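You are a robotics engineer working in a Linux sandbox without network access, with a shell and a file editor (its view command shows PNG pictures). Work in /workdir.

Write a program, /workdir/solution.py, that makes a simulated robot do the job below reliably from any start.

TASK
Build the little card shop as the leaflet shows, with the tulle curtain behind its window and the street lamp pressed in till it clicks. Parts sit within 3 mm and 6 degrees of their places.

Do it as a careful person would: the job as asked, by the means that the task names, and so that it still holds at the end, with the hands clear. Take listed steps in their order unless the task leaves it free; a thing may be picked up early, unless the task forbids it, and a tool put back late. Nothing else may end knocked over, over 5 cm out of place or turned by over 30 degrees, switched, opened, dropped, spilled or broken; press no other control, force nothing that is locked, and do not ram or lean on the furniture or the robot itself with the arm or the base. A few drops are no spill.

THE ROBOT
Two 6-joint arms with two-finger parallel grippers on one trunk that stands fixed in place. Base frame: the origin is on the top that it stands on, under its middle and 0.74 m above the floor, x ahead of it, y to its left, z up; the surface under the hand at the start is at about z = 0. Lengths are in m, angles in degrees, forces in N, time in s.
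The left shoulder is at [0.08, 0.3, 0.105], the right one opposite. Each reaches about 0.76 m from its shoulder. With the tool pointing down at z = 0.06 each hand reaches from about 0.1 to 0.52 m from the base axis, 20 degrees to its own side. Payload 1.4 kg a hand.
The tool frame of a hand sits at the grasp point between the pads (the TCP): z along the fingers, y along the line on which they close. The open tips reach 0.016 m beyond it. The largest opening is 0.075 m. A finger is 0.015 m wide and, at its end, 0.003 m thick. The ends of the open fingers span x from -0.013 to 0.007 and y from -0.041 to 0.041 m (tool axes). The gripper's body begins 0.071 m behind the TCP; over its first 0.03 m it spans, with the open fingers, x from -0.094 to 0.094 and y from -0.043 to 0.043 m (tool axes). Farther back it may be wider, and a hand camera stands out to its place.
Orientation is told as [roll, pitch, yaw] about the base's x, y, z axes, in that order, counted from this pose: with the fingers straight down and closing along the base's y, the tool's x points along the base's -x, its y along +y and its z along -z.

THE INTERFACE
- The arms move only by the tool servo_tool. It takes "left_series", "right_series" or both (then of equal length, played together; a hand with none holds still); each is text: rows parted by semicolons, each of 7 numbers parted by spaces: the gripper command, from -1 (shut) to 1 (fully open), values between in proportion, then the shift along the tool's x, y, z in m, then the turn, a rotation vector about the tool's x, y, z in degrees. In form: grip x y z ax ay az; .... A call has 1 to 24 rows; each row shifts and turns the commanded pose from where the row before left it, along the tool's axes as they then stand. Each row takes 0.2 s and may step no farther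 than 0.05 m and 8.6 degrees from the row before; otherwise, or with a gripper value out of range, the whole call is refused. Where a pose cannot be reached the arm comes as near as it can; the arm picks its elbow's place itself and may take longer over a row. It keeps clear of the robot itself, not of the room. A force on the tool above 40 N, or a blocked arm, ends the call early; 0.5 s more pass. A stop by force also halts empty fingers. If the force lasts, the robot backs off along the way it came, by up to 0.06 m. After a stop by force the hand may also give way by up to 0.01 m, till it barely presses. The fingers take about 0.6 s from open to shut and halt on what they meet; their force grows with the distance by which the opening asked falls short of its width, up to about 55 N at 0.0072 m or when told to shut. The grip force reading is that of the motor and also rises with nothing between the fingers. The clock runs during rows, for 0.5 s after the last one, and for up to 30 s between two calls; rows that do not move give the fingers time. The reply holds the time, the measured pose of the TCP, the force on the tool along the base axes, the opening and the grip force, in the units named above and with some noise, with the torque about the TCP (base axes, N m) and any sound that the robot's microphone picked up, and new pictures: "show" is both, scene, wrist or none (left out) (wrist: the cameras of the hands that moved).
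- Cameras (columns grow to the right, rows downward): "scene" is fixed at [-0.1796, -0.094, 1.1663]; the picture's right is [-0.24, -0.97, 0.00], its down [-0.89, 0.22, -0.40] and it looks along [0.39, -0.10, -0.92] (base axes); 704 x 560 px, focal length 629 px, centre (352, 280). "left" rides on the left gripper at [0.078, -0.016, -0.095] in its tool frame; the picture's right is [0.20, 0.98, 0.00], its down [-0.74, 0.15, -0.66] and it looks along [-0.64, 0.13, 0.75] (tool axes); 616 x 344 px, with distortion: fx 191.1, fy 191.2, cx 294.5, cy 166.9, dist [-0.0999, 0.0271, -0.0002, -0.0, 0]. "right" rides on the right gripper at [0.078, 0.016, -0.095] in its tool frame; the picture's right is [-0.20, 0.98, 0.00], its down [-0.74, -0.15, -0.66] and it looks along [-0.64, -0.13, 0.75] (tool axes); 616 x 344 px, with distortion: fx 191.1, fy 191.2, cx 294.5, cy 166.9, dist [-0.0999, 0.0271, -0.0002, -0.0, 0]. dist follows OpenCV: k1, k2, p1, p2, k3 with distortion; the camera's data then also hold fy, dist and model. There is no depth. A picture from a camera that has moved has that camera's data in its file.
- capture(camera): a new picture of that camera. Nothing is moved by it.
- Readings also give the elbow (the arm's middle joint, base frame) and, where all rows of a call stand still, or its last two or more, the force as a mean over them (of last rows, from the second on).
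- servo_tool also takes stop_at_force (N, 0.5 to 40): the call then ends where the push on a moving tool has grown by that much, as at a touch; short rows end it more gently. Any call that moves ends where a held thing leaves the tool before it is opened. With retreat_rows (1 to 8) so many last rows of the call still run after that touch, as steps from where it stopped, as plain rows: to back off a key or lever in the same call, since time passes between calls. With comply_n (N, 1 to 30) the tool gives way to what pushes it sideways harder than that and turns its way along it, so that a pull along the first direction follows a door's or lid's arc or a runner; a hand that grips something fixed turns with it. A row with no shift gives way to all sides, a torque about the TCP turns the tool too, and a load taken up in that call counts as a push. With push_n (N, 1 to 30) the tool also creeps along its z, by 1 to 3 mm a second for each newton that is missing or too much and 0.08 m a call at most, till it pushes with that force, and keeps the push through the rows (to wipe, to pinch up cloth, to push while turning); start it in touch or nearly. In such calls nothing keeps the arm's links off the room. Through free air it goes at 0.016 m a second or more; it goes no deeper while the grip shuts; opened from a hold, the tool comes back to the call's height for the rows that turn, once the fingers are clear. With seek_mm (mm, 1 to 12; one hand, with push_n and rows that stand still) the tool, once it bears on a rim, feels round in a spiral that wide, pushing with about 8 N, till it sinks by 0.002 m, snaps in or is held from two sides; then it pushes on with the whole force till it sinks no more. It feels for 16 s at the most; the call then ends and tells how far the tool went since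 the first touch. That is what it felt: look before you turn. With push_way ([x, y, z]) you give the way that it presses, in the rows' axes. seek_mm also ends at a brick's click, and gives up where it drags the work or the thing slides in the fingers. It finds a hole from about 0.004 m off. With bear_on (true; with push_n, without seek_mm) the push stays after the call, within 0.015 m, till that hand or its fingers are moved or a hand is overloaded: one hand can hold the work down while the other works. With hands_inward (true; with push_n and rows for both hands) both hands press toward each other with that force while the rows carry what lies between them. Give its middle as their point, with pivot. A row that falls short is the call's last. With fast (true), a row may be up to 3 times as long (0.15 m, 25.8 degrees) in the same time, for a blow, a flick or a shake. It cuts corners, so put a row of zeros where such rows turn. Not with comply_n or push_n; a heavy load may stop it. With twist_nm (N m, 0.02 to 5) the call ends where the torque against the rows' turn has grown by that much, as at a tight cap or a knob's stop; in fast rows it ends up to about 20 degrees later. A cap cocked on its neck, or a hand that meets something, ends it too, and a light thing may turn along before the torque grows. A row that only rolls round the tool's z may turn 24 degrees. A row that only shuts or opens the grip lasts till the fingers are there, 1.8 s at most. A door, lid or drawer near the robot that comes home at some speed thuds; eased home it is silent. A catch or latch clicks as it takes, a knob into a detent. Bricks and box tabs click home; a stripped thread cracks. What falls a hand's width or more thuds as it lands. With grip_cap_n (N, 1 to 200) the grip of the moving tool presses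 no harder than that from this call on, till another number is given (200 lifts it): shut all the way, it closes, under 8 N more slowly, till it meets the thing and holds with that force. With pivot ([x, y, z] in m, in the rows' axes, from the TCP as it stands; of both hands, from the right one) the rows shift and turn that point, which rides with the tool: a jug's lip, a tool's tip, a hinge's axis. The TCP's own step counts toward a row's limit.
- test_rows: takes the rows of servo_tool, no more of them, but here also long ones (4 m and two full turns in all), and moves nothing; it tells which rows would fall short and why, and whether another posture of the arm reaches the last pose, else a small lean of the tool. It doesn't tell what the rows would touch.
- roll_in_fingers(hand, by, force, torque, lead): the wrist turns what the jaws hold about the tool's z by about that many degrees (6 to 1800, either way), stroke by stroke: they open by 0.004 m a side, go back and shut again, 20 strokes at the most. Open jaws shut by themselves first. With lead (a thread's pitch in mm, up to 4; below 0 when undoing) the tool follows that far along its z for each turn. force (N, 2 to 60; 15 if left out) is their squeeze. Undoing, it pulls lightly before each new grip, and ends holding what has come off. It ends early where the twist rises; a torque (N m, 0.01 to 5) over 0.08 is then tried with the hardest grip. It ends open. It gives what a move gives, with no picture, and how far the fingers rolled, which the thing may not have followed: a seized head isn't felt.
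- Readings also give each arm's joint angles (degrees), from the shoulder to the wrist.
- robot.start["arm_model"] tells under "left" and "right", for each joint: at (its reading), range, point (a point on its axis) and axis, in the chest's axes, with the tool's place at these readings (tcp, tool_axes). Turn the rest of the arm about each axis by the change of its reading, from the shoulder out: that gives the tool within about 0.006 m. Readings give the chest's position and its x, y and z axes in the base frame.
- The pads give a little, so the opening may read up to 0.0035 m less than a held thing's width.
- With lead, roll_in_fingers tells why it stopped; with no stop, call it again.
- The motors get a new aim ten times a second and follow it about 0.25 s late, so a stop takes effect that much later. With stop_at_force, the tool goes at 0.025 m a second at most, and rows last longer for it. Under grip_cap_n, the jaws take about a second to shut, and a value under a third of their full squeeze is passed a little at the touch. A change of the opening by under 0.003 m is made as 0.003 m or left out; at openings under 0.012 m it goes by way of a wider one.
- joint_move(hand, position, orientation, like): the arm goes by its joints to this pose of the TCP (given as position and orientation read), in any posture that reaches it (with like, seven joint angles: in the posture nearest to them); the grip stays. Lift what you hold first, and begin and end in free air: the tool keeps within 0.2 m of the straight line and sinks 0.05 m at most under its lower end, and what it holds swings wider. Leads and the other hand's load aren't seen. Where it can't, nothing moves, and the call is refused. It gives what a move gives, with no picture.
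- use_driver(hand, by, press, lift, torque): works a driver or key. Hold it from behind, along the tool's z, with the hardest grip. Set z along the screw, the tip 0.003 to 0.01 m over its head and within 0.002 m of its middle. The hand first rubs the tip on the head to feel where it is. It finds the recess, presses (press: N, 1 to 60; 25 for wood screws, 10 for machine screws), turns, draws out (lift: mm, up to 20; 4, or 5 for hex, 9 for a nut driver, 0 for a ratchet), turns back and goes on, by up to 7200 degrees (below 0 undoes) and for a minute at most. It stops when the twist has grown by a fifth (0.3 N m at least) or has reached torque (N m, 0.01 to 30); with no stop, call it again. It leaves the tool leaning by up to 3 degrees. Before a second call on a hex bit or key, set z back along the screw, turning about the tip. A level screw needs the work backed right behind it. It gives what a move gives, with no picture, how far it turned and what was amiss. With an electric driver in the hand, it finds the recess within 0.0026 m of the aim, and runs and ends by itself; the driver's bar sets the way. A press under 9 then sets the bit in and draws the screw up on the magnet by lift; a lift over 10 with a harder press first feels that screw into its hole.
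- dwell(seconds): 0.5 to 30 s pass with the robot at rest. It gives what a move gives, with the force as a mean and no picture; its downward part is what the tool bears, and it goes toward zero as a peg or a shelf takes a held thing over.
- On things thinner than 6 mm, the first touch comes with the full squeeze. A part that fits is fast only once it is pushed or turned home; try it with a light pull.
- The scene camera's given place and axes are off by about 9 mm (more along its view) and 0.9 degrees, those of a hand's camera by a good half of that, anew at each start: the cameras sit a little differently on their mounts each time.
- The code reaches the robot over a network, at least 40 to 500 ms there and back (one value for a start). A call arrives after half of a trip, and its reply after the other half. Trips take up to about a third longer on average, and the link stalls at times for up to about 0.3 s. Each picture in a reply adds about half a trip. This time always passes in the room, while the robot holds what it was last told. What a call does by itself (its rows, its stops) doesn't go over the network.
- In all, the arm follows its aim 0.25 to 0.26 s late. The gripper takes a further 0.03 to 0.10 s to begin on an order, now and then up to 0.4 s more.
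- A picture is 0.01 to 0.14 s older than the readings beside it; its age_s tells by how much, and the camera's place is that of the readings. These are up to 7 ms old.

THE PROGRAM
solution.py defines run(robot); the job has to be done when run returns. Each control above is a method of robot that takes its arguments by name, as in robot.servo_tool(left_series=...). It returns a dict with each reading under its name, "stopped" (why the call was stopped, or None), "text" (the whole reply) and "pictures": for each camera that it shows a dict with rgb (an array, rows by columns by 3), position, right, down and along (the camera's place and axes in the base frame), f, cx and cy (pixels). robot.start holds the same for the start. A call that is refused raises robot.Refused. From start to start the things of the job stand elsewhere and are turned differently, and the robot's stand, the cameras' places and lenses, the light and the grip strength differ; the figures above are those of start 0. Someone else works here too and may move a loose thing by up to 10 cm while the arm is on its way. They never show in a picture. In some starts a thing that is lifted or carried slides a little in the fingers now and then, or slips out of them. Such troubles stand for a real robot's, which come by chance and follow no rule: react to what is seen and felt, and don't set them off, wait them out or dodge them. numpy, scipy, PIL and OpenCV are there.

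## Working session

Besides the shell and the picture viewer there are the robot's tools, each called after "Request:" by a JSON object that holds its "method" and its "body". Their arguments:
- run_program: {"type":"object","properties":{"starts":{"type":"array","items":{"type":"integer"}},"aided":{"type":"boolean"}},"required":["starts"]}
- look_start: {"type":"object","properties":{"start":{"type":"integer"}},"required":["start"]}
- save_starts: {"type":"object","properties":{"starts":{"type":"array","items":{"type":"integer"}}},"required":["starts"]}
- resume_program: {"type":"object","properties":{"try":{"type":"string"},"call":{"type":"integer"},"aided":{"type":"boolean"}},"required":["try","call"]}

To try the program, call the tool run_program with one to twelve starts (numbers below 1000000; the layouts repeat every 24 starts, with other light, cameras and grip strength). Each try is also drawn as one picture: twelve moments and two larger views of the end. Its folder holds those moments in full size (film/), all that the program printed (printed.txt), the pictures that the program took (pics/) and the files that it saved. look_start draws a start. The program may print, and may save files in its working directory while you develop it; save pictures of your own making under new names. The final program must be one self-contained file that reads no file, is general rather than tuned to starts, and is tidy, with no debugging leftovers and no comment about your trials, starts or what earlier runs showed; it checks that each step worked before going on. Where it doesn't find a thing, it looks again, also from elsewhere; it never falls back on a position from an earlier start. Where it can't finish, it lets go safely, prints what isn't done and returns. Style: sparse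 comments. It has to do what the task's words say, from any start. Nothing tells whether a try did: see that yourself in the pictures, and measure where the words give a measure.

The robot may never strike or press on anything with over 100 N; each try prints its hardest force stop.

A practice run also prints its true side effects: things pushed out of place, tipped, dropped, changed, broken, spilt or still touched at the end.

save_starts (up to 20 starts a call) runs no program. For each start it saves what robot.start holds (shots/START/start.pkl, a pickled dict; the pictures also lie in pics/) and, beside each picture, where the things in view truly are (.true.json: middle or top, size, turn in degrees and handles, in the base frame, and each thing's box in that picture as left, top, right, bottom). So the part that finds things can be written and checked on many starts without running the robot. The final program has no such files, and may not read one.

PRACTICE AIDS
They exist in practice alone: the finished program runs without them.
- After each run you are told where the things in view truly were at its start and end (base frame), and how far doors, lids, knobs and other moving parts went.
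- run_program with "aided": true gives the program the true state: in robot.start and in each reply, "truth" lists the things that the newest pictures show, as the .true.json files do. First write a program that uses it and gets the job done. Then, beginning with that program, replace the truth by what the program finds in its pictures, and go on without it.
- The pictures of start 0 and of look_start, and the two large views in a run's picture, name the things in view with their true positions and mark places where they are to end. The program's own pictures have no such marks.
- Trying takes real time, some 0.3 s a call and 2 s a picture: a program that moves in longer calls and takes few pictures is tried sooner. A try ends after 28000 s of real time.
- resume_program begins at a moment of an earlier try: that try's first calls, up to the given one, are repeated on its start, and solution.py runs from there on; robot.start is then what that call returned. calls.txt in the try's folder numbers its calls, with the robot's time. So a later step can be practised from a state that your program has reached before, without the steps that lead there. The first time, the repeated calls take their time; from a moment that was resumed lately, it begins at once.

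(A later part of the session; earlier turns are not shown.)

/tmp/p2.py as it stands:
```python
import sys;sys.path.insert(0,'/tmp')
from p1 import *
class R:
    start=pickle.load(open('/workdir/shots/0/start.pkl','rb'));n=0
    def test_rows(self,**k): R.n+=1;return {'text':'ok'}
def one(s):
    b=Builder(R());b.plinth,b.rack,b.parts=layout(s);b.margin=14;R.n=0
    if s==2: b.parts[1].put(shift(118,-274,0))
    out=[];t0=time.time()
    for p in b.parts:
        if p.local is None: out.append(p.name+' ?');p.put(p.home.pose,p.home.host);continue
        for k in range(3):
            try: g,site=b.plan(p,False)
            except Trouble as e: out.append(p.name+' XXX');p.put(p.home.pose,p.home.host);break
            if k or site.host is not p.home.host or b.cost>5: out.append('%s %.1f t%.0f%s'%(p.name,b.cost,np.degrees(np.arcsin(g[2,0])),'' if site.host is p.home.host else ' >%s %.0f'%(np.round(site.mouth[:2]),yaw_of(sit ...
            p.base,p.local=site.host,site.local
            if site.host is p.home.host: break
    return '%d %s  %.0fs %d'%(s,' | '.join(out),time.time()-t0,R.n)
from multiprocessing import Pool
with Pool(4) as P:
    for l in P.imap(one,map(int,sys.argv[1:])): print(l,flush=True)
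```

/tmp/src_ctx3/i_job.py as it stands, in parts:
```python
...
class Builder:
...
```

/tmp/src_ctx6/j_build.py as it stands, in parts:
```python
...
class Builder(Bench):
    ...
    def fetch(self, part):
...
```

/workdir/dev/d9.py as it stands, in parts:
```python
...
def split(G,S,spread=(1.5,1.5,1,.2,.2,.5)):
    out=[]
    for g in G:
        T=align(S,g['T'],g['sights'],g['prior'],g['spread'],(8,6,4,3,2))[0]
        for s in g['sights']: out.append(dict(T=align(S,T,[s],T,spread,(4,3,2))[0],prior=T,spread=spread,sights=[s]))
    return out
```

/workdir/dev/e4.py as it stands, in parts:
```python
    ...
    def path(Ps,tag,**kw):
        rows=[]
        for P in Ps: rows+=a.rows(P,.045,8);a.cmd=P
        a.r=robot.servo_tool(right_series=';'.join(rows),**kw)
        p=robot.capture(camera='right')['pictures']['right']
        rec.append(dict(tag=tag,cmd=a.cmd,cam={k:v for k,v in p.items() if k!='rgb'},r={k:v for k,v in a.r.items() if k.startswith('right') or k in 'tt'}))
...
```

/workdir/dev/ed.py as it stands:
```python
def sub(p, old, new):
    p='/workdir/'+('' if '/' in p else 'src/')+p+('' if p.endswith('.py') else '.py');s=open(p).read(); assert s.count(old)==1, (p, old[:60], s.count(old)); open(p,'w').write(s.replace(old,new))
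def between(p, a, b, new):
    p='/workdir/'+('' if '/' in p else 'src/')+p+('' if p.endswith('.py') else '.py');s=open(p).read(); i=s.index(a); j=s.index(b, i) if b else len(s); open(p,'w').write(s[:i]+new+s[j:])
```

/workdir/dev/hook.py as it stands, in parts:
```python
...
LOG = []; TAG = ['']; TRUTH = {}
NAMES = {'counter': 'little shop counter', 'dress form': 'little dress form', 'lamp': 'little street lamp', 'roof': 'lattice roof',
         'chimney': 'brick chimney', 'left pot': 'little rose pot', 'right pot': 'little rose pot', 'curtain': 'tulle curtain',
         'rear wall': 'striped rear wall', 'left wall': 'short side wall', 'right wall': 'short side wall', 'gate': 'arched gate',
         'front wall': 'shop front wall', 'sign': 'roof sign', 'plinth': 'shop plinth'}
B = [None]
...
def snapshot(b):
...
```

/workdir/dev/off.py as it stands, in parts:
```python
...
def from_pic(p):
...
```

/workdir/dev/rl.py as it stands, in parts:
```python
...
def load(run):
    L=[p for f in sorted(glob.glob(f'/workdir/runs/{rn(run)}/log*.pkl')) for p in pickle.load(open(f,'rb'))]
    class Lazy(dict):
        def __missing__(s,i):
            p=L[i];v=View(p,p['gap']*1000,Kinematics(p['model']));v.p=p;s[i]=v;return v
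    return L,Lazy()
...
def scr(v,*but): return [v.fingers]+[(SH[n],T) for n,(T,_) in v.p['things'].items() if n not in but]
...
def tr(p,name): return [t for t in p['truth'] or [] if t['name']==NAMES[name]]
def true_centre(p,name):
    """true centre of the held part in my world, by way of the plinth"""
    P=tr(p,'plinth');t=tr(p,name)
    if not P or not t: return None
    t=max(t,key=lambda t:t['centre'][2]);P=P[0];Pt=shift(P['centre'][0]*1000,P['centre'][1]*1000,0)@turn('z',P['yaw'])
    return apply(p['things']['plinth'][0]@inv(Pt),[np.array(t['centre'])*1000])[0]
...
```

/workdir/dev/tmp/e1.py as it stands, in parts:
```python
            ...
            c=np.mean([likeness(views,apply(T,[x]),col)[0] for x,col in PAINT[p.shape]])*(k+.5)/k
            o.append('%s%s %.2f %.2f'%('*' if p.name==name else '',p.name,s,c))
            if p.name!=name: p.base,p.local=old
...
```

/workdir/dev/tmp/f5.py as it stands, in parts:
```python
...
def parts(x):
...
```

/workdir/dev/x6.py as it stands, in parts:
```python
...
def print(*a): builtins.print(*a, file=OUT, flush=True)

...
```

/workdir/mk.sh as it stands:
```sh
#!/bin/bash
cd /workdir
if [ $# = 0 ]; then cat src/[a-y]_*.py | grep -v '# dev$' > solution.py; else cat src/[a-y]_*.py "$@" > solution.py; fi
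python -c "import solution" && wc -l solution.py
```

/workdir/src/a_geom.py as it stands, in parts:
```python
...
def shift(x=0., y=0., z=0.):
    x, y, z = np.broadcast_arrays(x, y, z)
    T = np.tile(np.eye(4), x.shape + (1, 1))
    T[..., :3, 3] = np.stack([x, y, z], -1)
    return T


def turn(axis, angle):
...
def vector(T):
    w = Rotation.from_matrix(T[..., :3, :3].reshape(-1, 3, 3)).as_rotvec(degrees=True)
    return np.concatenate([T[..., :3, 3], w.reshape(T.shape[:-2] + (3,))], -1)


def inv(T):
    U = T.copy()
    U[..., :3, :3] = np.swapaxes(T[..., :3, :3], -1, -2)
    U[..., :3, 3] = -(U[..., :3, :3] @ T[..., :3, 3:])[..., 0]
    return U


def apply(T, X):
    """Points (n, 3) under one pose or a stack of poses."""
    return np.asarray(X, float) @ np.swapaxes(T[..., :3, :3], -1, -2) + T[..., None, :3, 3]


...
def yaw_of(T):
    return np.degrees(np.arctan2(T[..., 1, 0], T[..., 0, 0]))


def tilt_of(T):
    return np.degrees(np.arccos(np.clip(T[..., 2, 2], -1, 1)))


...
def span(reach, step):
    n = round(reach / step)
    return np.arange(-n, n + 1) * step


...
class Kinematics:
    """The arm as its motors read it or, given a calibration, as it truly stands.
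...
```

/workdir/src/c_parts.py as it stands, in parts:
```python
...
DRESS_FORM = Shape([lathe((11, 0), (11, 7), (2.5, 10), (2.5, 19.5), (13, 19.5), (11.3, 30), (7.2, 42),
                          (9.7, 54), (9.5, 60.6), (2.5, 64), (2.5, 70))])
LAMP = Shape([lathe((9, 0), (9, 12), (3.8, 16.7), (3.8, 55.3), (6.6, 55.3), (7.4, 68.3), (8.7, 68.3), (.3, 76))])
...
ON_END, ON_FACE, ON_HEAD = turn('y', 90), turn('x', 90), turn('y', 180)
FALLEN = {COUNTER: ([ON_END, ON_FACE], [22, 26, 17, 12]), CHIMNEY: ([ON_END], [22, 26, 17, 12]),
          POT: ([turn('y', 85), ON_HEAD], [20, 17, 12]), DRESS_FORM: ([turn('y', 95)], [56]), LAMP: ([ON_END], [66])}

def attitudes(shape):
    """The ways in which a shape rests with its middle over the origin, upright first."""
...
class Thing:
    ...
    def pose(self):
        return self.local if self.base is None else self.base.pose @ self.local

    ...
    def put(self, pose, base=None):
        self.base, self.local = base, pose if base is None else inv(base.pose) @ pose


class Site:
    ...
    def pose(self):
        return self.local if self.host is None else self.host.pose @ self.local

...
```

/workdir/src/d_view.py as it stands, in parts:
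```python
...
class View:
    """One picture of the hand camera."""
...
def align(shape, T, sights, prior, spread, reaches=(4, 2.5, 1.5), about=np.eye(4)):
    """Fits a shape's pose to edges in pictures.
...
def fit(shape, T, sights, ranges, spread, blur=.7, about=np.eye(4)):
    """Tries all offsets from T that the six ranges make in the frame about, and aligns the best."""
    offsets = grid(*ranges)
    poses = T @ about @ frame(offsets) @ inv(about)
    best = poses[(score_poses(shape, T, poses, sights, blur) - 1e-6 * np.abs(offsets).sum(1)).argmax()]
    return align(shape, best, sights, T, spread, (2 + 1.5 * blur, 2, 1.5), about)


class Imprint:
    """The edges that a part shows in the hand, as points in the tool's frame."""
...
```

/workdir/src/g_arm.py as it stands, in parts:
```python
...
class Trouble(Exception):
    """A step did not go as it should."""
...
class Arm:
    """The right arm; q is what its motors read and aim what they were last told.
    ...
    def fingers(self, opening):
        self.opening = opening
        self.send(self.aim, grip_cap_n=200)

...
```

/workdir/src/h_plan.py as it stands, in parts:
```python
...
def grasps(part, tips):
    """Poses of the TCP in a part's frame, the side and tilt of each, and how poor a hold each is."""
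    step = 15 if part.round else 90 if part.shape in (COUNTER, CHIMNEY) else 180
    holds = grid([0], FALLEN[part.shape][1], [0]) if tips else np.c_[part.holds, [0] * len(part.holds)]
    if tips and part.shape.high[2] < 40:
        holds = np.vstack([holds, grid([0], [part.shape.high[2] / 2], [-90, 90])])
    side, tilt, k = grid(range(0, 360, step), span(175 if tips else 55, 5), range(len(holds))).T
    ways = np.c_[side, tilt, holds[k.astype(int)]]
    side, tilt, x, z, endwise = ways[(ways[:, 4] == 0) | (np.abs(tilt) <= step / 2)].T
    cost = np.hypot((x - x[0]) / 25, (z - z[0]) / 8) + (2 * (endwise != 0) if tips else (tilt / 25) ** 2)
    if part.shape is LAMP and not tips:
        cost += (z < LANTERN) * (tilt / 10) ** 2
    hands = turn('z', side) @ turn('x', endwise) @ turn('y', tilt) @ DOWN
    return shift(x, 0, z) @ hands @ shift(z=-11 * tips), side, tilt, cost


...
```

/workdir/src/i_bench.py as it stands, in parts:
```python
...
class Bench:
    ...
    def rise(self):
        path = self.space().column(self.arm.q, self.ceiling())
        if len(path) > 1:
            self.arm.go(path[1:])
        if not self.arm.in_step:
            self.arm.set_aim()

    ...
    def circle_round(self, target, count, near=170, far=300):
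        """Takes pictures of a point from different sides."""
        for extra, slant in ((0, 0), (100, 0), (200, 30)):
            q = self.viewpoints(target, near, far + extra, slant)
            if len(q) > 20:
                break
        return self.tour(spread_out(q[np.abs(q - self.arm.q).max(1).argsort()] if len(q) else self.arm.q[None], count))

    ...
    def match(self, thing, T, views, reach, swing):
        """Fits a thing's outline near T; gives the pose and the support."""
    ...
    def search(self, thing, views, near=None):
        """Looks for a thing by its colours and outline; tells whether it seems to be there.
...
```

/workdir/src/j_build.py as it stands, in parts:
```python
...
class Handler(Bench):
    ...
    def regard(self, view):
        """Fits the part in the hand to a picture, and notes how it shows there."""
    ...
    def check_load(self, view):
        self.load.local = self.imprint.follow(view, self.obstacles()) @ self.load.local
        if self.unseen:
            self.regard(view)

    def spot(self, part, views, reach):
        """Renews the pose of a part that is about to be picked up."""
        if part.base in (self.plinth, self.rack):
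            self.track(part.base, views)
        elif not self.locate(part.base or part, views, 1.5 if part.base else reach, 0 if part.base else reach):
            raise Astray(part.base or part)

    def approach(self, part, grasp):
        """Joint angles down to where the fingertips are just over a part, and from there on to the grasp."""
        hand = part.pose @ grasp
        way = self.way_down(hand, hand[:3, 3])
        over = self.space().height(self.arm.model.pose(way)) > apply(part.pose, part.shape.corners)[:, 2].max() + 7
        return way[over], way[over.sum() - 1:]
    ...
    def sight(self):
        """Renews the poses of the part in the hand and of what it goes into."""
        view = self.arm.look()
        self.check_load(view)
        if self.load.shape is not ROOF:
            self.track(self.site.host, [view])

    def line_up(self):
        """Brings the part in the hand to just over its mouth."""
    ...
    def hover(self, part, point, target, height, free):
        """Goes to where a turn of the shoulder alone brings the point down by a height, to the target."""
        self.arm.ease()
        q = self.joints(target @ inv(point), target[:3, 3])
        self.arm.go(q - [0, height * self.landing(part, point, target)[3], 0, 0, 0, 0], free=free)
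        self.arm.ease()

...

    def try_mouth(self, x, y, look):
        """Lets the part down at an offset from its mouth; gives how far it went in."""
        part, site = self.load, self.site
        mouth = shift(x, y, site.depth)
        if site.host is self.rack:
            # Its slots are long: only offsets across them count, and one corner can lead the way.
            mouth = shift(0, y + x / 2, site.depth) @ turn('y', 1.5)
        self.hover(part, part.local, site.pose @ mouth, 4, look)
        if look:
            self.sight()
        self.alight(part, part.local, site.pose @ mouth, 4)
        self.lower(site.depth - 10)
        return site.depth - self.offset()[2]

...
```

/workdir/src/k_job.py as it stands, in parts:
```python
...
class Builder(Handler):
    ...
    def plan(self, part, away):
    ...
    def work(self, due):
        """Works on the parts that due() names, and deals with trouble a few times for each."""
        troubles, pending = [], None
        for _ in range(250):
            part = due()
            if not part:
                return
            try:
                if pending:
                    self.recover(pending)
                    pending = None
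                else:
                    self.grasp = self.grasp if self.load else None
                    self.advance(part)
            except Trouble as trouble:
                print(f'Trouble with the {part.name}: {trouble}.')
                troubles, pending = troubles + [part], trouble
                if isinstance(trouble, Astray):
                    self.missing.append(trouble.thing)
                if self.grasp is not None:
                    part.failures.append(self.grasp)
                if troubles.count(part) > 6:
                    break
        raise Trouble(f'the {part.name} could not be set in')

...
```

```bash
cd /workdir && cat > dev/tmp/w0.py <<'E'
# collect in-hand pictures of solids
import sys;sys.path.insert(0,'/workdir/dev')
from rl import *
out=[]
for d in sorted(glob.glob('/workdir/runs/05[0-7]_*')):
    r=d.split('/')[-1]
    if not glob.glob(d+'/log0*.pkl'): continue
    L,V=load(r);first=None
    for i,p in enumerate(L):
        held=[n for n,(T,l) in p['things'].items() if l is not None]
        if not held: first=None;continue
        n=held[0]
        if first is None: first=i
        if n in ('dress form','left pot','right pot','lamp','counter','chimney') and p['truth']:
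            out.append((r,n,first,i,p))
print(len(out));pickle.dump(out,open('/tmp/held.pkl','wb'))
E
python dev/tmp/w0.py; ls -la /tmp/held.pkl
```

```text
777
-rw-r--r-- 1 agent agent 498200755 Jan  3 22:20 /tmp/held.pkl
```

```bash
cd /workdir && cat > dev/tmp/w1.py <<'E'
import sys,time;sys.path.insert(0,'/workdir/dev')
from rl import *
H=pickle.load(open('/tmp/held.pkl','rb'));np.set_printoptions(precision=1,suppress=True,linewidth=200)
E={}
for r,n,first,i,p in H: E.setdefault((r,n,first),[]).append((i,p))
rows=[];t0=time.time()
for (r,n,first),l in E.items():
    if len(l)<3 or n not in ('dress form','left pot','right pot'): continue
    loc0=l[1][1]['things'][n][1];sh=SH[n]
    for i,p in l[1:]:
        v=View(p,p['gap']*1000,Kinematics(p['model']));v.p=p
        sights=[(v,v.hand,scr(v,n))];G=inv(loc0)
        T0,s0=align(sh,loc0,sights,loc0,(.05,)*6,(1.5,),G)
        T,s=fit(sh,loc0,sights,(span(3,1.5),0,0,span(9,3),span(24,3),0),(1.5,.3,.5,3,8,.3),about=G)
        d=vector(T@inv(loc0));t=max(tr(p,n),key=lambda t:t['centre'][2]) if tr(p,n) else None
        rows.append((r,n,i,d,s0,s,(T-loc0)[:3,3],tilt_of(v.hand@loc0),tilt_of(v.hand@T),t['tilt'] if t else np.nan))
print(time.time()-t0,len(rows))
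for x in rows:
    if np.linalg.norm(x[6])>1.5 or abs(x[7]-x[9])>2.5: print(x[0],x[1],x[2],x[3],'s %.2f %.2f'%x[4:6],'foot',x[6],'tilt %.0f fit %.0f true %.0f'%x[7:])
E
python dev/tmp/w1.py
```

```text
20.08580183982849 323
050_start46 left pot 140 [  1.7  -0.    0.1   0.  -15.7  -0. ] s 0.43 0.38 foot [-4.3 -0.   3.9] tilt 7 fit 23 true 8
050_start46 left pot 141 [  1.5   0.1   0.2  -2.8 -16.8   0. ] s 0.34 0.34 foot [-5.   1.2  4.2] tilt 0 fit 17 true 0
050_start46 left pot 142 [  1.6   0.1   0.2  -1.1 -16.5   0. ] s 0.33 0.39 foot [-4.8  0.5  4.1] tilt 0 fit 17 true 0
050_start46 left pot 143 [  1.5   0.1   0.2  -1.3 -16.9   0. ] s 0.32 0.37 foot [-5.   0.6  4.2] tilt 1 fit 17 true 0
050_start46 left pot 144 [  1.4   0.1   0.2  -1.  -15.9   0. ] s 0.33 0.35 foot [-4.7  0.4  4. ] tilt 1 fit 16 true 1
050_start46 left pot 145 [ 3.1  0.   0.2 -0.9 -7.1  0. ] s 0.20 0.31 foot [0.5 0.4 2.1] tilt 0 fit 7 true 1
050_start49 left pot 116 [ -3.   -0.1  -0.4   0.4 -10.1   0. ] s 0.44 0.35 foot [-7.8 -0.3 -1. ] tilt 0 fit 11 true 1
050_start59 right pot 129 [-1.3  0.  -0.1  0.1  9.1 -0. ] s 0.16 0.47 foot [ 2.9 -0.   0.4] tilt 0 fit 9 true 1
050_start59 right pot 130 [-0.5  0.2 -0.  -8.3  8.4 -0. ] s 0.15 0.28 foot [3.3 4.  0.3] tilt 2 fit 10 true 3
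051_start50 left pot 76 [-0.2  0.  -0.  -0.2 -3.3 -0. ] s 0.49 0.58 foot [-1.8  0.1 -0.2] tilt 3 fit 4 true 4
052_start52 left pot 176 [-2.8 -0.  -0.3 -0.8  6.5  0. ] s 0.24 0.54 foot [ 0.3  0.4 -0.6] tilt 0 fit 6 true 6
052_start52 left pot 177 [-0. -0. -0. -0.  0. -0.] s 0.00 0.00 foot [0. 0. 0.] tilt 0 fit 0 true 6
052_start52 left pot 178 [-0. -0. -0. -0.  0. -0.] s 0.00 0.00 foot [0. 0. 0.] tilt 1 fit 1 true 5
052_start52 right pot 224 [ 1.3  0.   0.2  0.7 -4.2 -0. ] s 0.44 0.50 foot [-0.7 -0.3 -0.1] tilt 5 fit 1 true 180
052_start52 right pot 225 [ 1.4 -0.   0.1  0.3 -4.2  0. ] s 0.48 0.54 foot [-0.6 -0.2 -0.1] tilt 0 fit 5 true 176
052_start52 right pot 226 [ 0.3  0.   0.  -0.   1.7  0. ] s 0.21 0.64 foot [1.2 0.  0.1] tilt 0 fit 2 true 176
052_start52 right pot 227 [ 0. -0.  0.  0.  0. -0.] s 0.00 0.00 foot [0. 0. 0.] tilt 1 fit 1 true 175
052_start52 right pot 228 [ 0. -0.  0.  0.  0. -0.] s 0.00 0.00 foot [0. 0. 0.] tilt 0 fit 0 true 176
052_start52 right pot 229 [ 0. -0.  0.  0.  0. -0.] s 0.00 0.00 foot [0. 0. 0.] tilt 1 fit 1 true 175
052_start53 dress form 95 [ 0.2 -0.   0.  -1.4 -1.6 -0. ] s 0.51 0.57 foot [-0.8  0.9 -1.4] tilt 92 fit 94 true 94
052_start53 dress form 96 [ 0.1 -0.   0.1 -1.4 -1.3 -0. ] s 0.57 0.59 foot [-0.7  0.9 -1. ] tilt 0 fit 2 true 2
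052_start53 dress form 97 [ 0.1 -0.   0.1 -1.3 -1.5 -0. ] s 0.57 0.58 foot [-0.8  0.8 -1.2] tilt 1 fit 2 true 3
052_start53 right pot 218 [-0.3 -0.  -0.   1.   1.   0. ] s 0.52 0.54 foot [ 0.2 -0.5  0.3] tilt 91 fit 90 true 86
052_start53 right pot 219 [-0.8  0.  -0.  -0.1  3.4  0. ] s 0.70 0.68 foot [0.7 0.1 0.8] tilt 1 fit 3 true 4
052_start53 right pot 220 [-1.1  0.1 -0.1 -0.3  5.3  0. ] s 0.67 0.72 foot [1.3 0.2 1.2] tilt 0 fit 5 true 5
052_start54 dress form 99 [ 0.1 -0.1 -0.1 -0.7  1.5 -0. ] s 0.28 0.33 foot [ 1.6  0.6 -0.1] tilt 1 fit 2 true 1
054_start62 left pot 149 [ 0. -0. -0.  0. 24. -0.] s 0.41 0.00 foot [11.2 -0.  -2.3] tilt 0 fit 24 true 0
054_start64 dress form 53 [ 0.1  0.1  0.  -0.4  1.9  0. ] s 0.38 0.36 foot [1.9 0.4 0. ] tilt 0 fit 2 true 1
056_start66 dress form 83 [ 0.1  0.  -0.  -0.9 -1.7 -0. ] s 0.45 0.47 foot [-1.   0.6 -1.5] tilt 1 fit 2 true 1
056_start67 right pot 258 [ 0.  -0.1 -0.1  0.  -3.5 -0. ] s 0.62 0.61 foot [-1.6 -0.1 -0.2] tilt 2 fit 4 true 2
057_start68 dress form 51 [ 0.2 -0.   0.  -1.8 -0.3 -0. ] s 0.30 0.45 foot [-0.2  1.7  0. ] tilt 3 fit 5 true 5
057_start68 dress form 52 [ 0.3 -0.  -0.1 -1.7 -1.3  0. ] s 0.34 0.55 foot [-1.   1.6 -0.1] tilt 0 fit 2 true 2
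057_start68 dress form 53 [ 0.3  0.1 -0.1 -1.5 -1.4  0. ] s 0.26 0.54 foot [-1.   1.5 -0.1] tilt 1 fit 3 true 3
057_start68 dress form 54 [  0.   -0.1  -0.1  -2.2 -10.3  -0. ] s 0.16 0.39 foot [-9.8  2.  -1. ] tilt 1 fit 11 true 11
057_start68 dress form 55 [ -0.2   0.   -0.1  -1.6 -16.9  -0. ] s 0.19 0.38 foot [-16.1   1.5  -2.3] tilt 1 fit 17 true 18
057_start68 dress form 56 [ -0.3  -0.   -0.1  -1.2 -17.8  -0. ] s 0.17 0.39 foot [-17.    1.1  -2.7] tilt 1 fit 18 true 19
057_start68 dress form 57 [ -0.4  -0.1  -0.1  -0.4 -16.3  -0. ] s 0.17 0.29 foot [-15.8   0.3  -2.2] tilt 2 fit 15 true 18
057_start68 dress form 58 [ -0.2   0.   -0.1  -2.  -18.1  -0. ] s 0.18 0.36 foot [-17.2   1.9  -2.7] tilt 2 fit 17 true 18
057_start68 dress form 59 [ -0.2   0.   -0.1  -1.5 -18.3  -0. ] s 0.10 0.50 foot [-17.4   1.5  -2.8] tilt 18 fit 24 true 24
057_start68 dress form 60 [ -0.2   0.   -0.   -1.4 -18.8  -0. ] s 0.11 0.67 foot [-17.9   1.3  -2.9] tilt 14 fit 15 true 16
057_start68 dress form 61 [ -0.3  -0.   -0.1  -1.5 -18.3  -0. ] s 0.23 0.50 foot [-17.5   1.4  -2.8] tilt 26 fit 39 true 40
057_start68 dress form 62 [ -0.2   0.   -0.   -1.6 -18.6  -0. ] s 0.14 0.65 foot [-17.7   1.5  -2.8] tilt 24 fit 14 true 14
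057_start68 dress form 63 [ -0.8  -0.   -0.1  -2.  -17.9  -0. ] s 0.06 0.38 foot [-17.7   1.9  -2.6] tilt 7 fit 18 true 20
057_start68 dress form 64 [ -0.8  -0.   -0.1  -2.1 -17.8  -0. ] s 0.06 0.40 foot [-17.5   1.9  -2.6] tilt 1 fit 17 true 18
057_start68 dress form 84 [ 0.7  0.1  0.  -0.4 -2.   0. ] s 0.35 0.47 foot [-0.6  0.3 -1.6] tilt 1 fit 3 true 1
057_start68 dress form 85 [ 0.7  0.1  0.  -0.4 -2.   0. ] s 0.40 0.51 foot [-0.7  0.3 -1.6] tilt 0 fit 2 true 2
057_start70 right pot 148 [  1.1  -0.    0.2   0.3 -16.   -0. ] s 0.46 0.47 foot [-5.1 -0.1  4.2] tilt 9 fit 24 true 9
057_start70 right pot 149 [ 2.6  0.1  0.3 -2.5 -9.6  0. ] s 0.31 0.43 foot [-1.   1.   2.9] tilt 0 fit 10 true 0
057_start70 right pot 150 [  1.1  -0.    0.1   0.3 -15.8  -0. ] s 0.40 0.39 foot [-4.9 -0.2  4.1] tilt 0 fit 16 true 0
057_start70 right pot 151 [  1.   -0.1   0.1   0.  -16.7  -0. ] s 0.37 0.38 foot [-5.5 -0.1  4.3] tilt 0 fit 17 true 1
057_start70 right pot 152 [ 4.2 -0.   0.3  1.2  7.1 -0. ] s 0.23 0.62 foot [ 6.5 -0.5 -2. ] tilt 0 fit 7 true 5
057_start70 right pot 153 [ 4.1 -0.1  0.2  1.7  7.2 -0. ] s 0.23 0.61 foot [ 6.4 -0.7 -2.1] tilt 0 fit 7 true 5
057_start70 right pot 154 [ 1.6 -0.   0.2  1.3 -2.7 -0. ] s 0.16 0.39 foot [ 0.6 -0.5  1. ] tilt 0 fit 3 true 6
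057_start70 right pot 155 [ 3.8 -0.1  0.1  1.7  8.  -0. ] s 0.14 0.47 foot [ 6.4 -0.6 -2.5] tilt 0 fit 8 true 6
057_start70 right pot 156 [ 3.1 -0.1  0.4  1.6  6.7 -0. ] s 0.12 0.52 foot [ 5.3 -0.6 -1.8] tilt 0 fit 7 true 7
057_start70 right pot 157 [-0.4 -0.1 -0.2  1.9  9.1 -0. ] s 0.14 0.51 foot [ 2.6 -0.7 -3.2] tilt 43 fit 52 true 50
057_start70 right pot 158 [-0.3 -0.3 -0.1  7.6 -9.4 -0.1] s 0.17 0.39 foot [-3.7 -3.1  2.3] tilt 54 fit 47 true 60
057_start70 right pot 159 [-0.1 -0.  -0.1  2.  10.9 -0. ] s 0.38 0.52 foot [ 3.3 -0.7 -3.7] tilt 57 fit 67 true 63
057_start70 right pot 160 [ 0.4 -0.   0.1  2.1 -6.  -0. ] s 0.28 0.48 foot [-1.7 -0.8  1.8] tilt 58 fit 52 true 65
057_start70 right pot 161 [ 0.2 -0.1 -0.   1.6 14.5 -0. ] s 0.20 0.47 foot [ 4.6 -0.6 -5. ] tilt 9 fit 6 true 3
057_start70 right pot 162 [-0.5 -0.1 -0.1  1.8  7.  -0. ] s 0.18 0.50 foot [ 1.8 -0.7 -2.4] tilt 9 fit 2 true 3
057_start71 dress form 60 [-0.1  0.  -0.  -0.4  1.9 -0. ] s 0.46 0.50 foot [1.7 0.4 0.3] tilt 10 fit 8 true 10
057_start71 right pot 133 [ 0.4 -0.1  0.   0.   4.5  0. ] s 0.41 0.59 foot [ 2.4 -0.1  0.7] tilt 0 fit 4 true 1
057_start73 right pot 128 [-1.8 -0.  -0.2  0.2 -5.9  0. ] s 0.43 0.15 foot [-4.5 -0.1 -0.5] tilt 0 fit 6 true 1
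```

```bash
cd /workdir && rm -rf /tmp/src_ctx15 && cp -r src /tmp/src_ctx15 && python - <<'E'
import sys;sys.path.insert(0,'/workdir/dev')
from ed import *
sub('j_build','''        if self.unseen:
            self.regard(view)
''','''        if self.unseen:
            self.regard(view)
        elif self.load.round:
            self.check_swivel(view)

    def check_swivel(self, view):
        """A round part can swivel between the pads."""
        part, screens = self.load, self.screens(view, self.load)
        sights, ranges = [(view, view.hand, screens)], (span(3, 1.5), 0, 0, span(3, 3), span(21, 3), 0)
        as_noted = align(part.shape, part.local, sights, part.local, [.05] * 6, [1.5])[1]
        shown, support = fit(part.shape, part.local, sights, ranges, (1.5, .3, .5, 3, 8, .3), about=inv(part.local))
        if support > max(as_noted + .18, .35):
            print('   SWIVEL', vector(shown @ inv(part.local)), '%.2f %.2f' % (as_noted, support))  # dev
            part.local, self.imprint = shown, Imprint(view, part.shape, shown, screens)
''')
sub('j_build','''    def try_mouth(self, x, y, look):
        """Lets the part down at an offset from its mouth; gives how far it went in."""''','''    def try_mouth(self, x, y, afresh):
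        """Lets the part down at an offset from its mouth; gives how far it went in."""''')
sub('j_build','''site.pose @ mouth, 4, look)
        if look:
            self.sight()
''','''site.pose @ mouth, 4, afresh)
        if afresh or part.round:
            self.sight()
        if part.round and tilt_of(part.pose) > 3:
            if tilt_of(self.grasp @ part.local) > 8:
                raise Trouble('it has turned in the fingers')
            self.hover(part, part.local, site.pose @ mouth, 4, afresh)
''')
E
cat > dev/tmp/w2.py <<'E'
import sys,time;sys.path.insert(0,'/workdir/dev')
from rl import *
H=pickle.load(open('/tmp/held.pkl','rb'));np.set_printoptions(precision=1,suppress=True,linewidth=200)
E={}
for r,n,first,i,p in H: E.setdefault((r,n,first),[]).append((i,p))
N=0
for (r,n,first),l in E.items():
    if len(l)<3 or n not in ('dress form','left pot','right pot','lamp'): continue
    loc=l[1][1]['things'][n][1];sh=SH[n]
    for i,p in l[1:]:
        v=View(p,p['gap']*1000,Kinematics(p['model']));v.p=p;N+=1
        sights=[(v,v.hand,scr(v,n))]
        s0=align(sh,loc,sights,loc,[.05]*6,[1.5])[1]
        T,s=fit(sh,loc,sights,(span(3,1.5),0,0,span(3,3),span(21,3),0),(1.5,.3,.5,3,8,.3),about=inv(loc))
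        t=max(tr(p,n),key=lambda t:t['centre'][2]) if tr(p,n) else None
        if s>max(s0+.18,.35):
            print(r,n,i,i-first,vector(T@inv(loc)),'s %.2f %.2f'%(s0,s),'foot',(T-loc)[:3,3],'tilt %.0f fit %.0f true %.0f'%(tilt_of(v.hand@loc),tilt_of(v.hand@T),t['tilt'] if t else np.nan));loc=T
print(N)
E
./mk.sh dev/hook.py dev/x6.py; python dev/tmp/w2.py; grep -n "def tilt_of" -A4 src/a_geom.py; grep -n "def fallen" -A4 src/*.py; grep -n "def level" -A6 src/*.py
```

```text
2259 solution.py
050_start46 lamp 159 2 [ 0.6 -0.  -0.4 -0.  -1.1 -0. ] s 0.40 0.65 foot [ 0.1 -0.  -0.5] tilt 0 fit 1 true 1
050_start59 right pot 129 3 [-1.3  0.  -0.1  0.1  9.1 -0. ] s 0.16 0.47 foot [ 2.9 -0.   0.4] tilt 0 fit 9 true 1
052_start52 left pot 175 1 [-3.2 -0.  -0.1 -0.   4.1  0. ] s 0.16 0.65 foot [-1.3 -0.  -0.2] tilt 2 fit 2 true 4
052_start52 right pot 226 3 [ 0.3  0.   0.  -0.   1.7  0. ] s 0.21 0.64 foot [1.1 0.  0.1] tilt 0 fit 2 true 176
054_start63 dress form 51 2 [-0.5 -0.1 -0.2  0.4 -0.1  0. ] s 0.40 0.58 foot [-0.6 -0.4 -0.2] tilt 1 fit 0 true 1
054_start64 lamp 152 3 [ 0.5 -0.  -0.1  0.6  0.5  0. ] s 0.58 0.78 foot [ 0.6 -0.2 -0.1] tilt 0 fit 0 true 0
057_start68 dress form 52 3 [ 0.3 -0.  -0.1 -1.7 -1.3  0. ] s 0.34 0.55 foot [-1.   1.6 -0.1] tilt 0 fit 2 true 2
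057_start68 dress form 54 5 [-0.3 -0.1 -0.2 -0.5 -9.1 -0. ] s 0.15 0.40 foot [-8.9  0.4 -1. ] tilt 3 fit 11 true 11
057_start68 dress form 56 7 [-0.3  0.  -0.1  1.1 -8.1  0. ] s 0.15 0.38 foot [-7.7 -1.  -2. ] tilt 11 fit 19 true 19
057_start70 right pot 152 5 [ 4.2 -0.   0.3  1.2  7.1 -0. ] s 0.23 0.62 foot [ 6.5 -0.5 -2. ] tilt 0 fit 7 true 5
057_start70 right pot 155 8 [-0.  -0.1 -0.1  0.5  2.7 -0. ] s 0.25 0.49 foot [ 0.8 -0.2 -1.2] tilt 7 fit 10 true 6
057_start70 right pot 159 12 [ -3.2   0.1  -0.2   1.6 -22.6  -0. ] s 0.41 0.60 foot [-11.5  -0.5   8. ] tilt 66 fit 44 true 63
057_start70 lamp 178 5 [ 0.8  0.1 -0.   1.   1.1  0. ] s 0.31 0.49 foot [ 1.3 -0.4  0.1] tilt 1 fit 1 true 1
057_start73 lamp 137 4 [-0.3 -0.  -0.4  0.4 -0.8  0. ] s 0.45 0.70 foot [-0.7 -0.2 -0.4] tilt 1 fit 2 true 1
403
77:def tilt_of(T):
78-    return np.degrees(np.arccos(np.clip(T[..., 2, 2], -1, 1)))
79-
80-
81-def fallen(T):
src/a_geom.py:81:def fallen(T):
src/a_geom.py-82-    return tilt_of(T) > 25
src/a_geom.py-83-
src/a_geom.py-84-
src/a_geom.py-85-def level(T, z):
src/a_geom.py:85:def level(T, z):
src/a_geom.py-86-    return shift(T[0, 3], T[1, 3], z) @ turn('z', yaw_of(T))
src/a_geom.py-87-
src/a_geom.py-88-
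src/a_geom.py-89-def grid(*axes):
src/a_geom.py-90-    return np.stack(np.meshgrid(*axes, indexing='ij'), -1).reshape(-1, len(axes)).astype(float)
src/a_geom.py-91-
```

```bash
cd /workdir && python - <<'E'
import sys;sys.path.insert(0,'/workdir/dev')
from ed import *
sub('j_build','if support > max(as_noted + .18, .35):','if support > max(as_noted + .18 + tilt_of(inv(part.local) @ shown) / 200, .35):')
E
./mk.sh dev/hook.py dev/x6.py; grep -l "^DROP" runs/*/dev.txt | tr '\n' ' '; echo; for f in $(grep -l "^DROP" runs/04[4-9]*/dev.txt runs/05*/dev.txt); do echo $f; grep -E "^DROP|^FOUND|GIVE UP|^Trouble" $f | grep -v ": dropped" | sed 's/Trouble with the //; s/stopped in row.*(right hand): //' | cut -c1-60 | uniq -c | awk '{$1=($1>1?"x"$1:"");printf "%s |",$0}' | sed 's/ DROP/\n   DROP/g' | cut -c1-330; echo; done | head -120
```

```text
2259 solution.py
runs/052_start52/dev.txt runs/052_start53/dev.txt runs/052_start54/dev.txt runs/056_start66/dev.txt runs/056_start67/dev.txt 
runs/052_start52/dev.txt

   DROP counter lift [ 255. -565. 47.] | FOUND off 3 z 10/10 tilt 91/90 pic 50 |
   DROP dress form lift [ 86. -446. 123.] | FOUND off 95 z 12/35 tilt 95/0 pic 81 |
   DROP left pot line_up [ 330. -276. 71.] | FOUND off 1 z 25/24 tilt 2/0 pic 172 |
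   DROP right pot lift [ 52. -576. 47.] | FOUND off 2 z 18/16 tilt 2/180 pic 199 | right pot: the right pot is not where it was. | FOUND off 4 z 16/16 tilt 86/180 pic 209 | right pot: out of reach. | right pot: the right pot is not where it was. | FOUND off 0 z 16/16 tilt 4/180 pic 221 |
   DROP lamp lift [ 190. -579. 108.] | FOUND off 1 z 38/38 tilt 0/0 pic 242 |
   DROP roof line_up [ 365. -445. 131.] | FOUND off 62 z 23/83 tilt 0/42 pic 291 | roof: the roof is nowhere to be seen. | FOUND off 156 z 36/83 tilt 1/42 pic 327 | roof: the roof is nowhere to be seen. | FOUND off 156 z 36/83 tilt 1/42 pic 355 | roof: the roof is nowhere to be seen. | FOUND off 156 z 36/83 tilt 1/42 pic 383 | r

runs/052_start53/dev.txt

   DROP counter lift [ 27. -529. 79.] | FOUND off 1 z 10/10 tilt 92/90 pic 50 |
   DROP dress form lift [ 430. -243. 77.] | FOUND off 3 z 9/12 tilt 95/95 pic 75 | dress form: the held thing left the tool; the commanded pose | FOUND off 1 z 12/12 tilt 95/95 pic 86 |
   DROP left pot lift [ 147. -601. 62.] | FOUND off 1 z 11/11 tilt 85/86 pic 174 | left pot: the left pot is not where it was. | FOUND off 3 z 9/11 tilt 84/86 pic 190 |
   DROP right pot lift [ 155. -370. 122.] | FOUND off 2 z 10/12 tilt 84/86 pic 215 |
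   DROP lamp line_up [ 283. -308. 142.] | FOUND off 38 z 25/40 tilt 89/64 pic 277 |x6 lamp: no grasp will do. | GIVE UP the lamp could not be set in |
   DROP roof lift [ 366. -578. 69.] | FOUND off 1 z 24/23 tilt 0/0 pic 301 |
   DROP chimney lift [ 438. -327. 59.] | FOUND off 1 z 8/9 tilt 90/90 pic 321 |

runs/052_start54/dev.txt

   DROP counter lift [ 161. -284. 50.] | FOUND off 1 z 10/10 tilt 89/90 pic 58 |x6 counter: the hand did not get where it was sent. | GIVE UP the counter could not be set in |
   DROP dress form lift [ 419. -296. 45.] | FOUND off 1 z 11/12 tilt 95/95 pic 81 |
   DROP left pot line_up [ 234. -333. 127.] | FOUND off 2 z 25/25 tilt 82/69 pic 184 |x6 left pot: the hand did not get where it was sent. | GIVE UP the left pot could not be set in |
   DROP right pot line_up [ 229. -369. 55.] | FOUND off 2 z 24/25 tilt 77/69 pic 205 |x6 right pot: the hand did not get where it was sent. | GIVE UP the right pot could not be set in |
   DROP lamp line_up [ 296. -305. 141.] | FOUND off 48 z 25/50 tilt 90/40 pic 255 | lamp: the lamp is nowhere to be seen. | FOUND off 129 z 25/50 tilt 87/40 pic 295 | lamp: the lamp is nowhere to be seen. | FOUND off 88 z 54/50 tilt 1/40 pic 335 | lamp: the lamp is nowhere to be seen. | FOUND off 28 z 25/50 tilt 91/40 pic 367 | 
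   DROP chimney line_up [ 288. -404. 163.] | FOUND off 1 z 9/9 tilt 90/90 pic 465 |

runs/056_start66/dev.txt

   DROP counter mouth | dress form: the held thing left the tool; the commanded pose |
   DROP dress form mouth |
   DROP curtain lift |
   DROP rear wall lift |
   DROP left wall mouth |
   DROP gate mouth |
   DROP front wall lift | front wall: the hand did not get where it was sent. |x3 front wall: it would not go in. | front wall: the rack is not where it was. | front wall: the rack is nowhere to be seen. |x3 front wall: the rack is not where it was. |

runs/056_start67/dev.txt

   DROP counter mouth |
   DROP dress form mouth |
   DROP curtain lift |
   DROP rear wall lift |
   DROP left wall mouth |
   DROP gate mouth |
   DROP front wall lift |
   DROP left pot mouth |
   DROP lamp mouth |x2 lamp: the hand did not get where it was sent. | lamp: the force on the tool passed its limit at 40 N (the re |x3 lamp: the hand did not get where it was sent. |
```

```bash
cd /workdir && cat > dev/tmp/f1.py <<'E'
import sys,time;sys.path.insert(0,'/workdir/dev')
from off import *
np.set_printoptions(precision=1,suppress=True,linewidth=200)
L,V=load('57_68');b=from_pic(L[111]);t=b.by['dress form'];t.dropped=True;t.seated=False;t.put(t.pose)
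print('found',t.middle,yaw_of(t.pose@turn('y',-90)),true_centre(L[111],'dress form'))
for idx in ([96,97,98,99],[104,105,106,107],[108,109,110,111]):
    vs=[V[i] for i in idx]
    near=t.home.pose[:3,3]
    t0=time.time();print(b.search(t,vs,near),b.found,t.middle,yaw_of(t.pose@turn('y',-90)),tilt_of(t.pose),time.time()-t0)
    c=true_centre(L[111],'dress form');A=attitudes(DRESS_FORM)[1]
    for yaw in range(0,360,90):
        T,s=b.match(t,shift(c[0],c[1],16)@turn('z',yaw)@A,vs,3,45);print('  ',yaw,'%.2f'%s,apply(T,[(0,0,35)])[0],yaw_of(T@turn('y',-90)))
E
python dev/tmp/f1.py
```

```text
found [ 252.9 -233.6   27.9] 68.22385978247009 [ 251.4 -233.8   28.3]
True (np.float32(0.5735754), np.float64(0.3437628860238245)) [ 245.2 -225.9   27.6] 39.716511709489815 96.02519709159299 5.991754055023193
   0 0.36 [ 252.  -231.9   28.3] -2.1809656053291904
   90 0.66 [ 253.2 -233.3   28. ] 68.07798358951332
   180 0.30 [ 247.8 -230.8   27.4] -147.2258920784777
   270 0.27 [ 254.6 -235.7   27.3] -109.3988252848147
True (np.float32(0.5954126), np.float64(0.619683574686883)) [ 252.9 -233.6   27.9] 68.22385978247009 94.89505212325554 5.388331651687622
   0 0.35 [ 248.7 -229.1   28.1] -23.26479367326695
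   90 0.62 [ 252.9 -233.6   27.9] 68.21309754763121
   180 0.36 [ 255.  -230.9   28.5] 163.2212965569308
   270 0.23 [ 253.8 -233.8   27. ] -119.08514132903413
True (np.float32(0.6329175), np.float64(0.5208498414125221)) [ 252.6 -233.7   28.3] 68.02928071670802 94.35353715070418 4.7560060024261475
   0 0.30 [ 252.8 -235.3   28. ] -9.577381205833808
   90 0.52 [ 252.6 -233.7   28.3] 68.02541377378205
   180 0.29 [ 254.  -230.4   27.5] 161.37638528206648
   270 0.21 [ 249.2 -233.4   28.4] -90.62578203129972
```

```bash
cd /workdir && python - <<'E'
import sys;sys.path.insert(0,'/workdir/dev')
from ed import *
sub('c_parts',"""ON_HEAD], [20, 17, 12]), DRESS_FORM: ([turn('y', 95)], [56]), LAMP: ([ON_END], [66])}""","""ON_HEAD], [20, 17, 12]), DRESS_FORM: ([turn('y', 95)], [56, 25, 4]),
          LAMP: ([ON_END], [66, 6])}""")
sub('h_plan',"cost = np.hypot((x - x[0]) / 25, (z - z[0]) / 8) +","cost = np.hypot((x - x[0]) / 25, (z - z[0]) / 8).clip(max=5) +")
E
./mk.sh dev/hook.py dev/x6.py; cat dev/tmp/p2.py | head -40; cat > dev/tmp/f2.py <<'E'
import sys,time;sys.path.insert(0,'/workdir/dev')
from off import *
np.set_printoptions(precision=1,suppress=True,linewidth=200)
L,V=load('57_68');b=from_pic(L[111]);t=b.by['dress form'];t.dropped=True;t.seated=False;t.put(t.pose)
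t0=time.time();g,s=b.plan(t,False);print(b.cost,g,s.mouth,tilt_of(s.pose),time.time()-t0)
E
python dev/tmp/f2.py
```

```text
2260 solution.py
import sys;sys.path.insert(0,'/workdir/dev/tmp')
from p1 import *
class R:
    start=pickle.load(open('/workdir/shots/0/start.pkl','rb'));n=0
    def servo_tool(self,**k): return dict(R.start,stopped=None,text="")
    def test_rows(self,**k): R.n+=1;return {'text':'ok'}
def one(s):
    b=Builder(R());b.plinth,b.rack,b.parts=layout(s);b.margin=14;R.n=0
    if s==2: b.parts[1].put(shift(118,-274,0))
    out=[];t0=time.time()
    for p in b.parts:
        if p.local is None: out.append(p.name+' ?');p.put(p.home.pose,p.home.host);continue
        for k in range(3):
            try: g,site=b.plan(p,False)
            except Trouble as e: out.append(p.name+' XXX');p.put(p.home.pose,p.home.host);break
            if k or site.host is not p.home.host or b.cost>5: out.append('%s %.1f t%.0f%s'%(p.name,b.cost,np.degrees(np.arcsin(g[2,0])),'' if site.host is p.home.host else ' >%s %.0f'%(np.round(site.mouth[:2]),yaw_of(site.local))))
            p.base,p.local=site.host,site.local
            if site.host is p.home.host: break
    return '%d %s  %.0fs %d'%(s,' | '.join(out),time.time()-t0,R.n)
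from multiprocessing import Pool
with Pool(2) as P:
    for l in P.imap(one,map(int,sys.argv[1:])): print(l,flush=True)
13.161833625961831 [[ -0.1  -0.    1.  -11. ]
 [  0.   -1.   -0.    0. ]
 [  1.    0.    0.1   3. ]
 [  0.    0.    0.    1. ]] (np.float64(81.0), np.float64(-687.0), np.float64(0.0)) 95.0 3.575178861618042
```

```bash
cd /workdir && cat > dev/x9.py <<'E'

# card drops: where do they land?
ARMED = [None]; PHASE = ['']; RNG = [None]
def phase(name, label, cls=Builder):
    f = getattr(cls, name)
    def g(self, *a, **k):
        PHASE[0] = label
        try: return f(self, *a, **k)
        finally: PHASE[0] = ''
    setattr(cls, name, g)
phase('lift', 'lift'); phase('line_up', 'line_up')
_send3 = Arm.send
def _send4(self, path, **o):
    path = np.reshape(path, (-1, 6))
    if ARMED[0] and ARMED[0][0] == PHASE[0] and (len(path) > 1 or PHASE[0] == 'lift'):
        ARMED[0][1] -= 1
        if ARMED[0][1] < 0:
            ARMED[0] = None; k = int(RNG[0].integers(len(path) // 3, len(path)))
            _send3(self, path[:k + 1]); b = B[0]
            print('DROP', b.load.name, PHASE[0], b.load.pose[:3, 3].round(0))
            self.opening = self.gap + 11; _send3(self, self.aim); self.opening = 0; _send3(self, self.aim)
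            raise Trouble('dropped')
    return _send3(self, path, **o)
Arm.send = _send4
def _work2(self, due):
    RNG[0] = np.random.default_rng(int(abs(self.arm.q.sum()) * 1000))
    for part in [p for p in self.parts if p.slot]:
        TAG[0] = part.name
        ARMED[0] = [['lift', 1], ['lift', 1], ['lift', 1], ['line_up', 0], ['line_up', 1]][RNG[0].integers(5)]
        try:
            self.fetch(part); self.line_up()
        except Trouble as t: print('T', t)
        near = part.pose[:3, 3] * [1, 1, 0]; self.load = None; self.parts.remove(part)
        try:
            self.arm.fingers(15); self.rise()
            self.circle_round(near + [0, 0, 20], 4, 260, 360)
        except Trouble as t: print('T', t)
        for T, t in TRUTH.get(NAMES[part.name], []):
            c = apply(self.plinth.pose @ inv(TRUTH['shop plinth'][0][0]), [np.array(t['centre']) * 1000])
            print('LAND', part.name, 'rack', apply(inv(self.rack.pose), c)[0].round(0), 'plinth', apply(inv(self.plinth.pose), c)[0].round(0)[:2], 'tilt', t['tilt'], 'pic', len(LOG), 'call', snapshot(self))
    raise Trouble('end')
Builder.work = _work2
E
./mk.sh dev/hook.py dev/x6.py dev/x9.py
```

```text
2302 solution.py
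```

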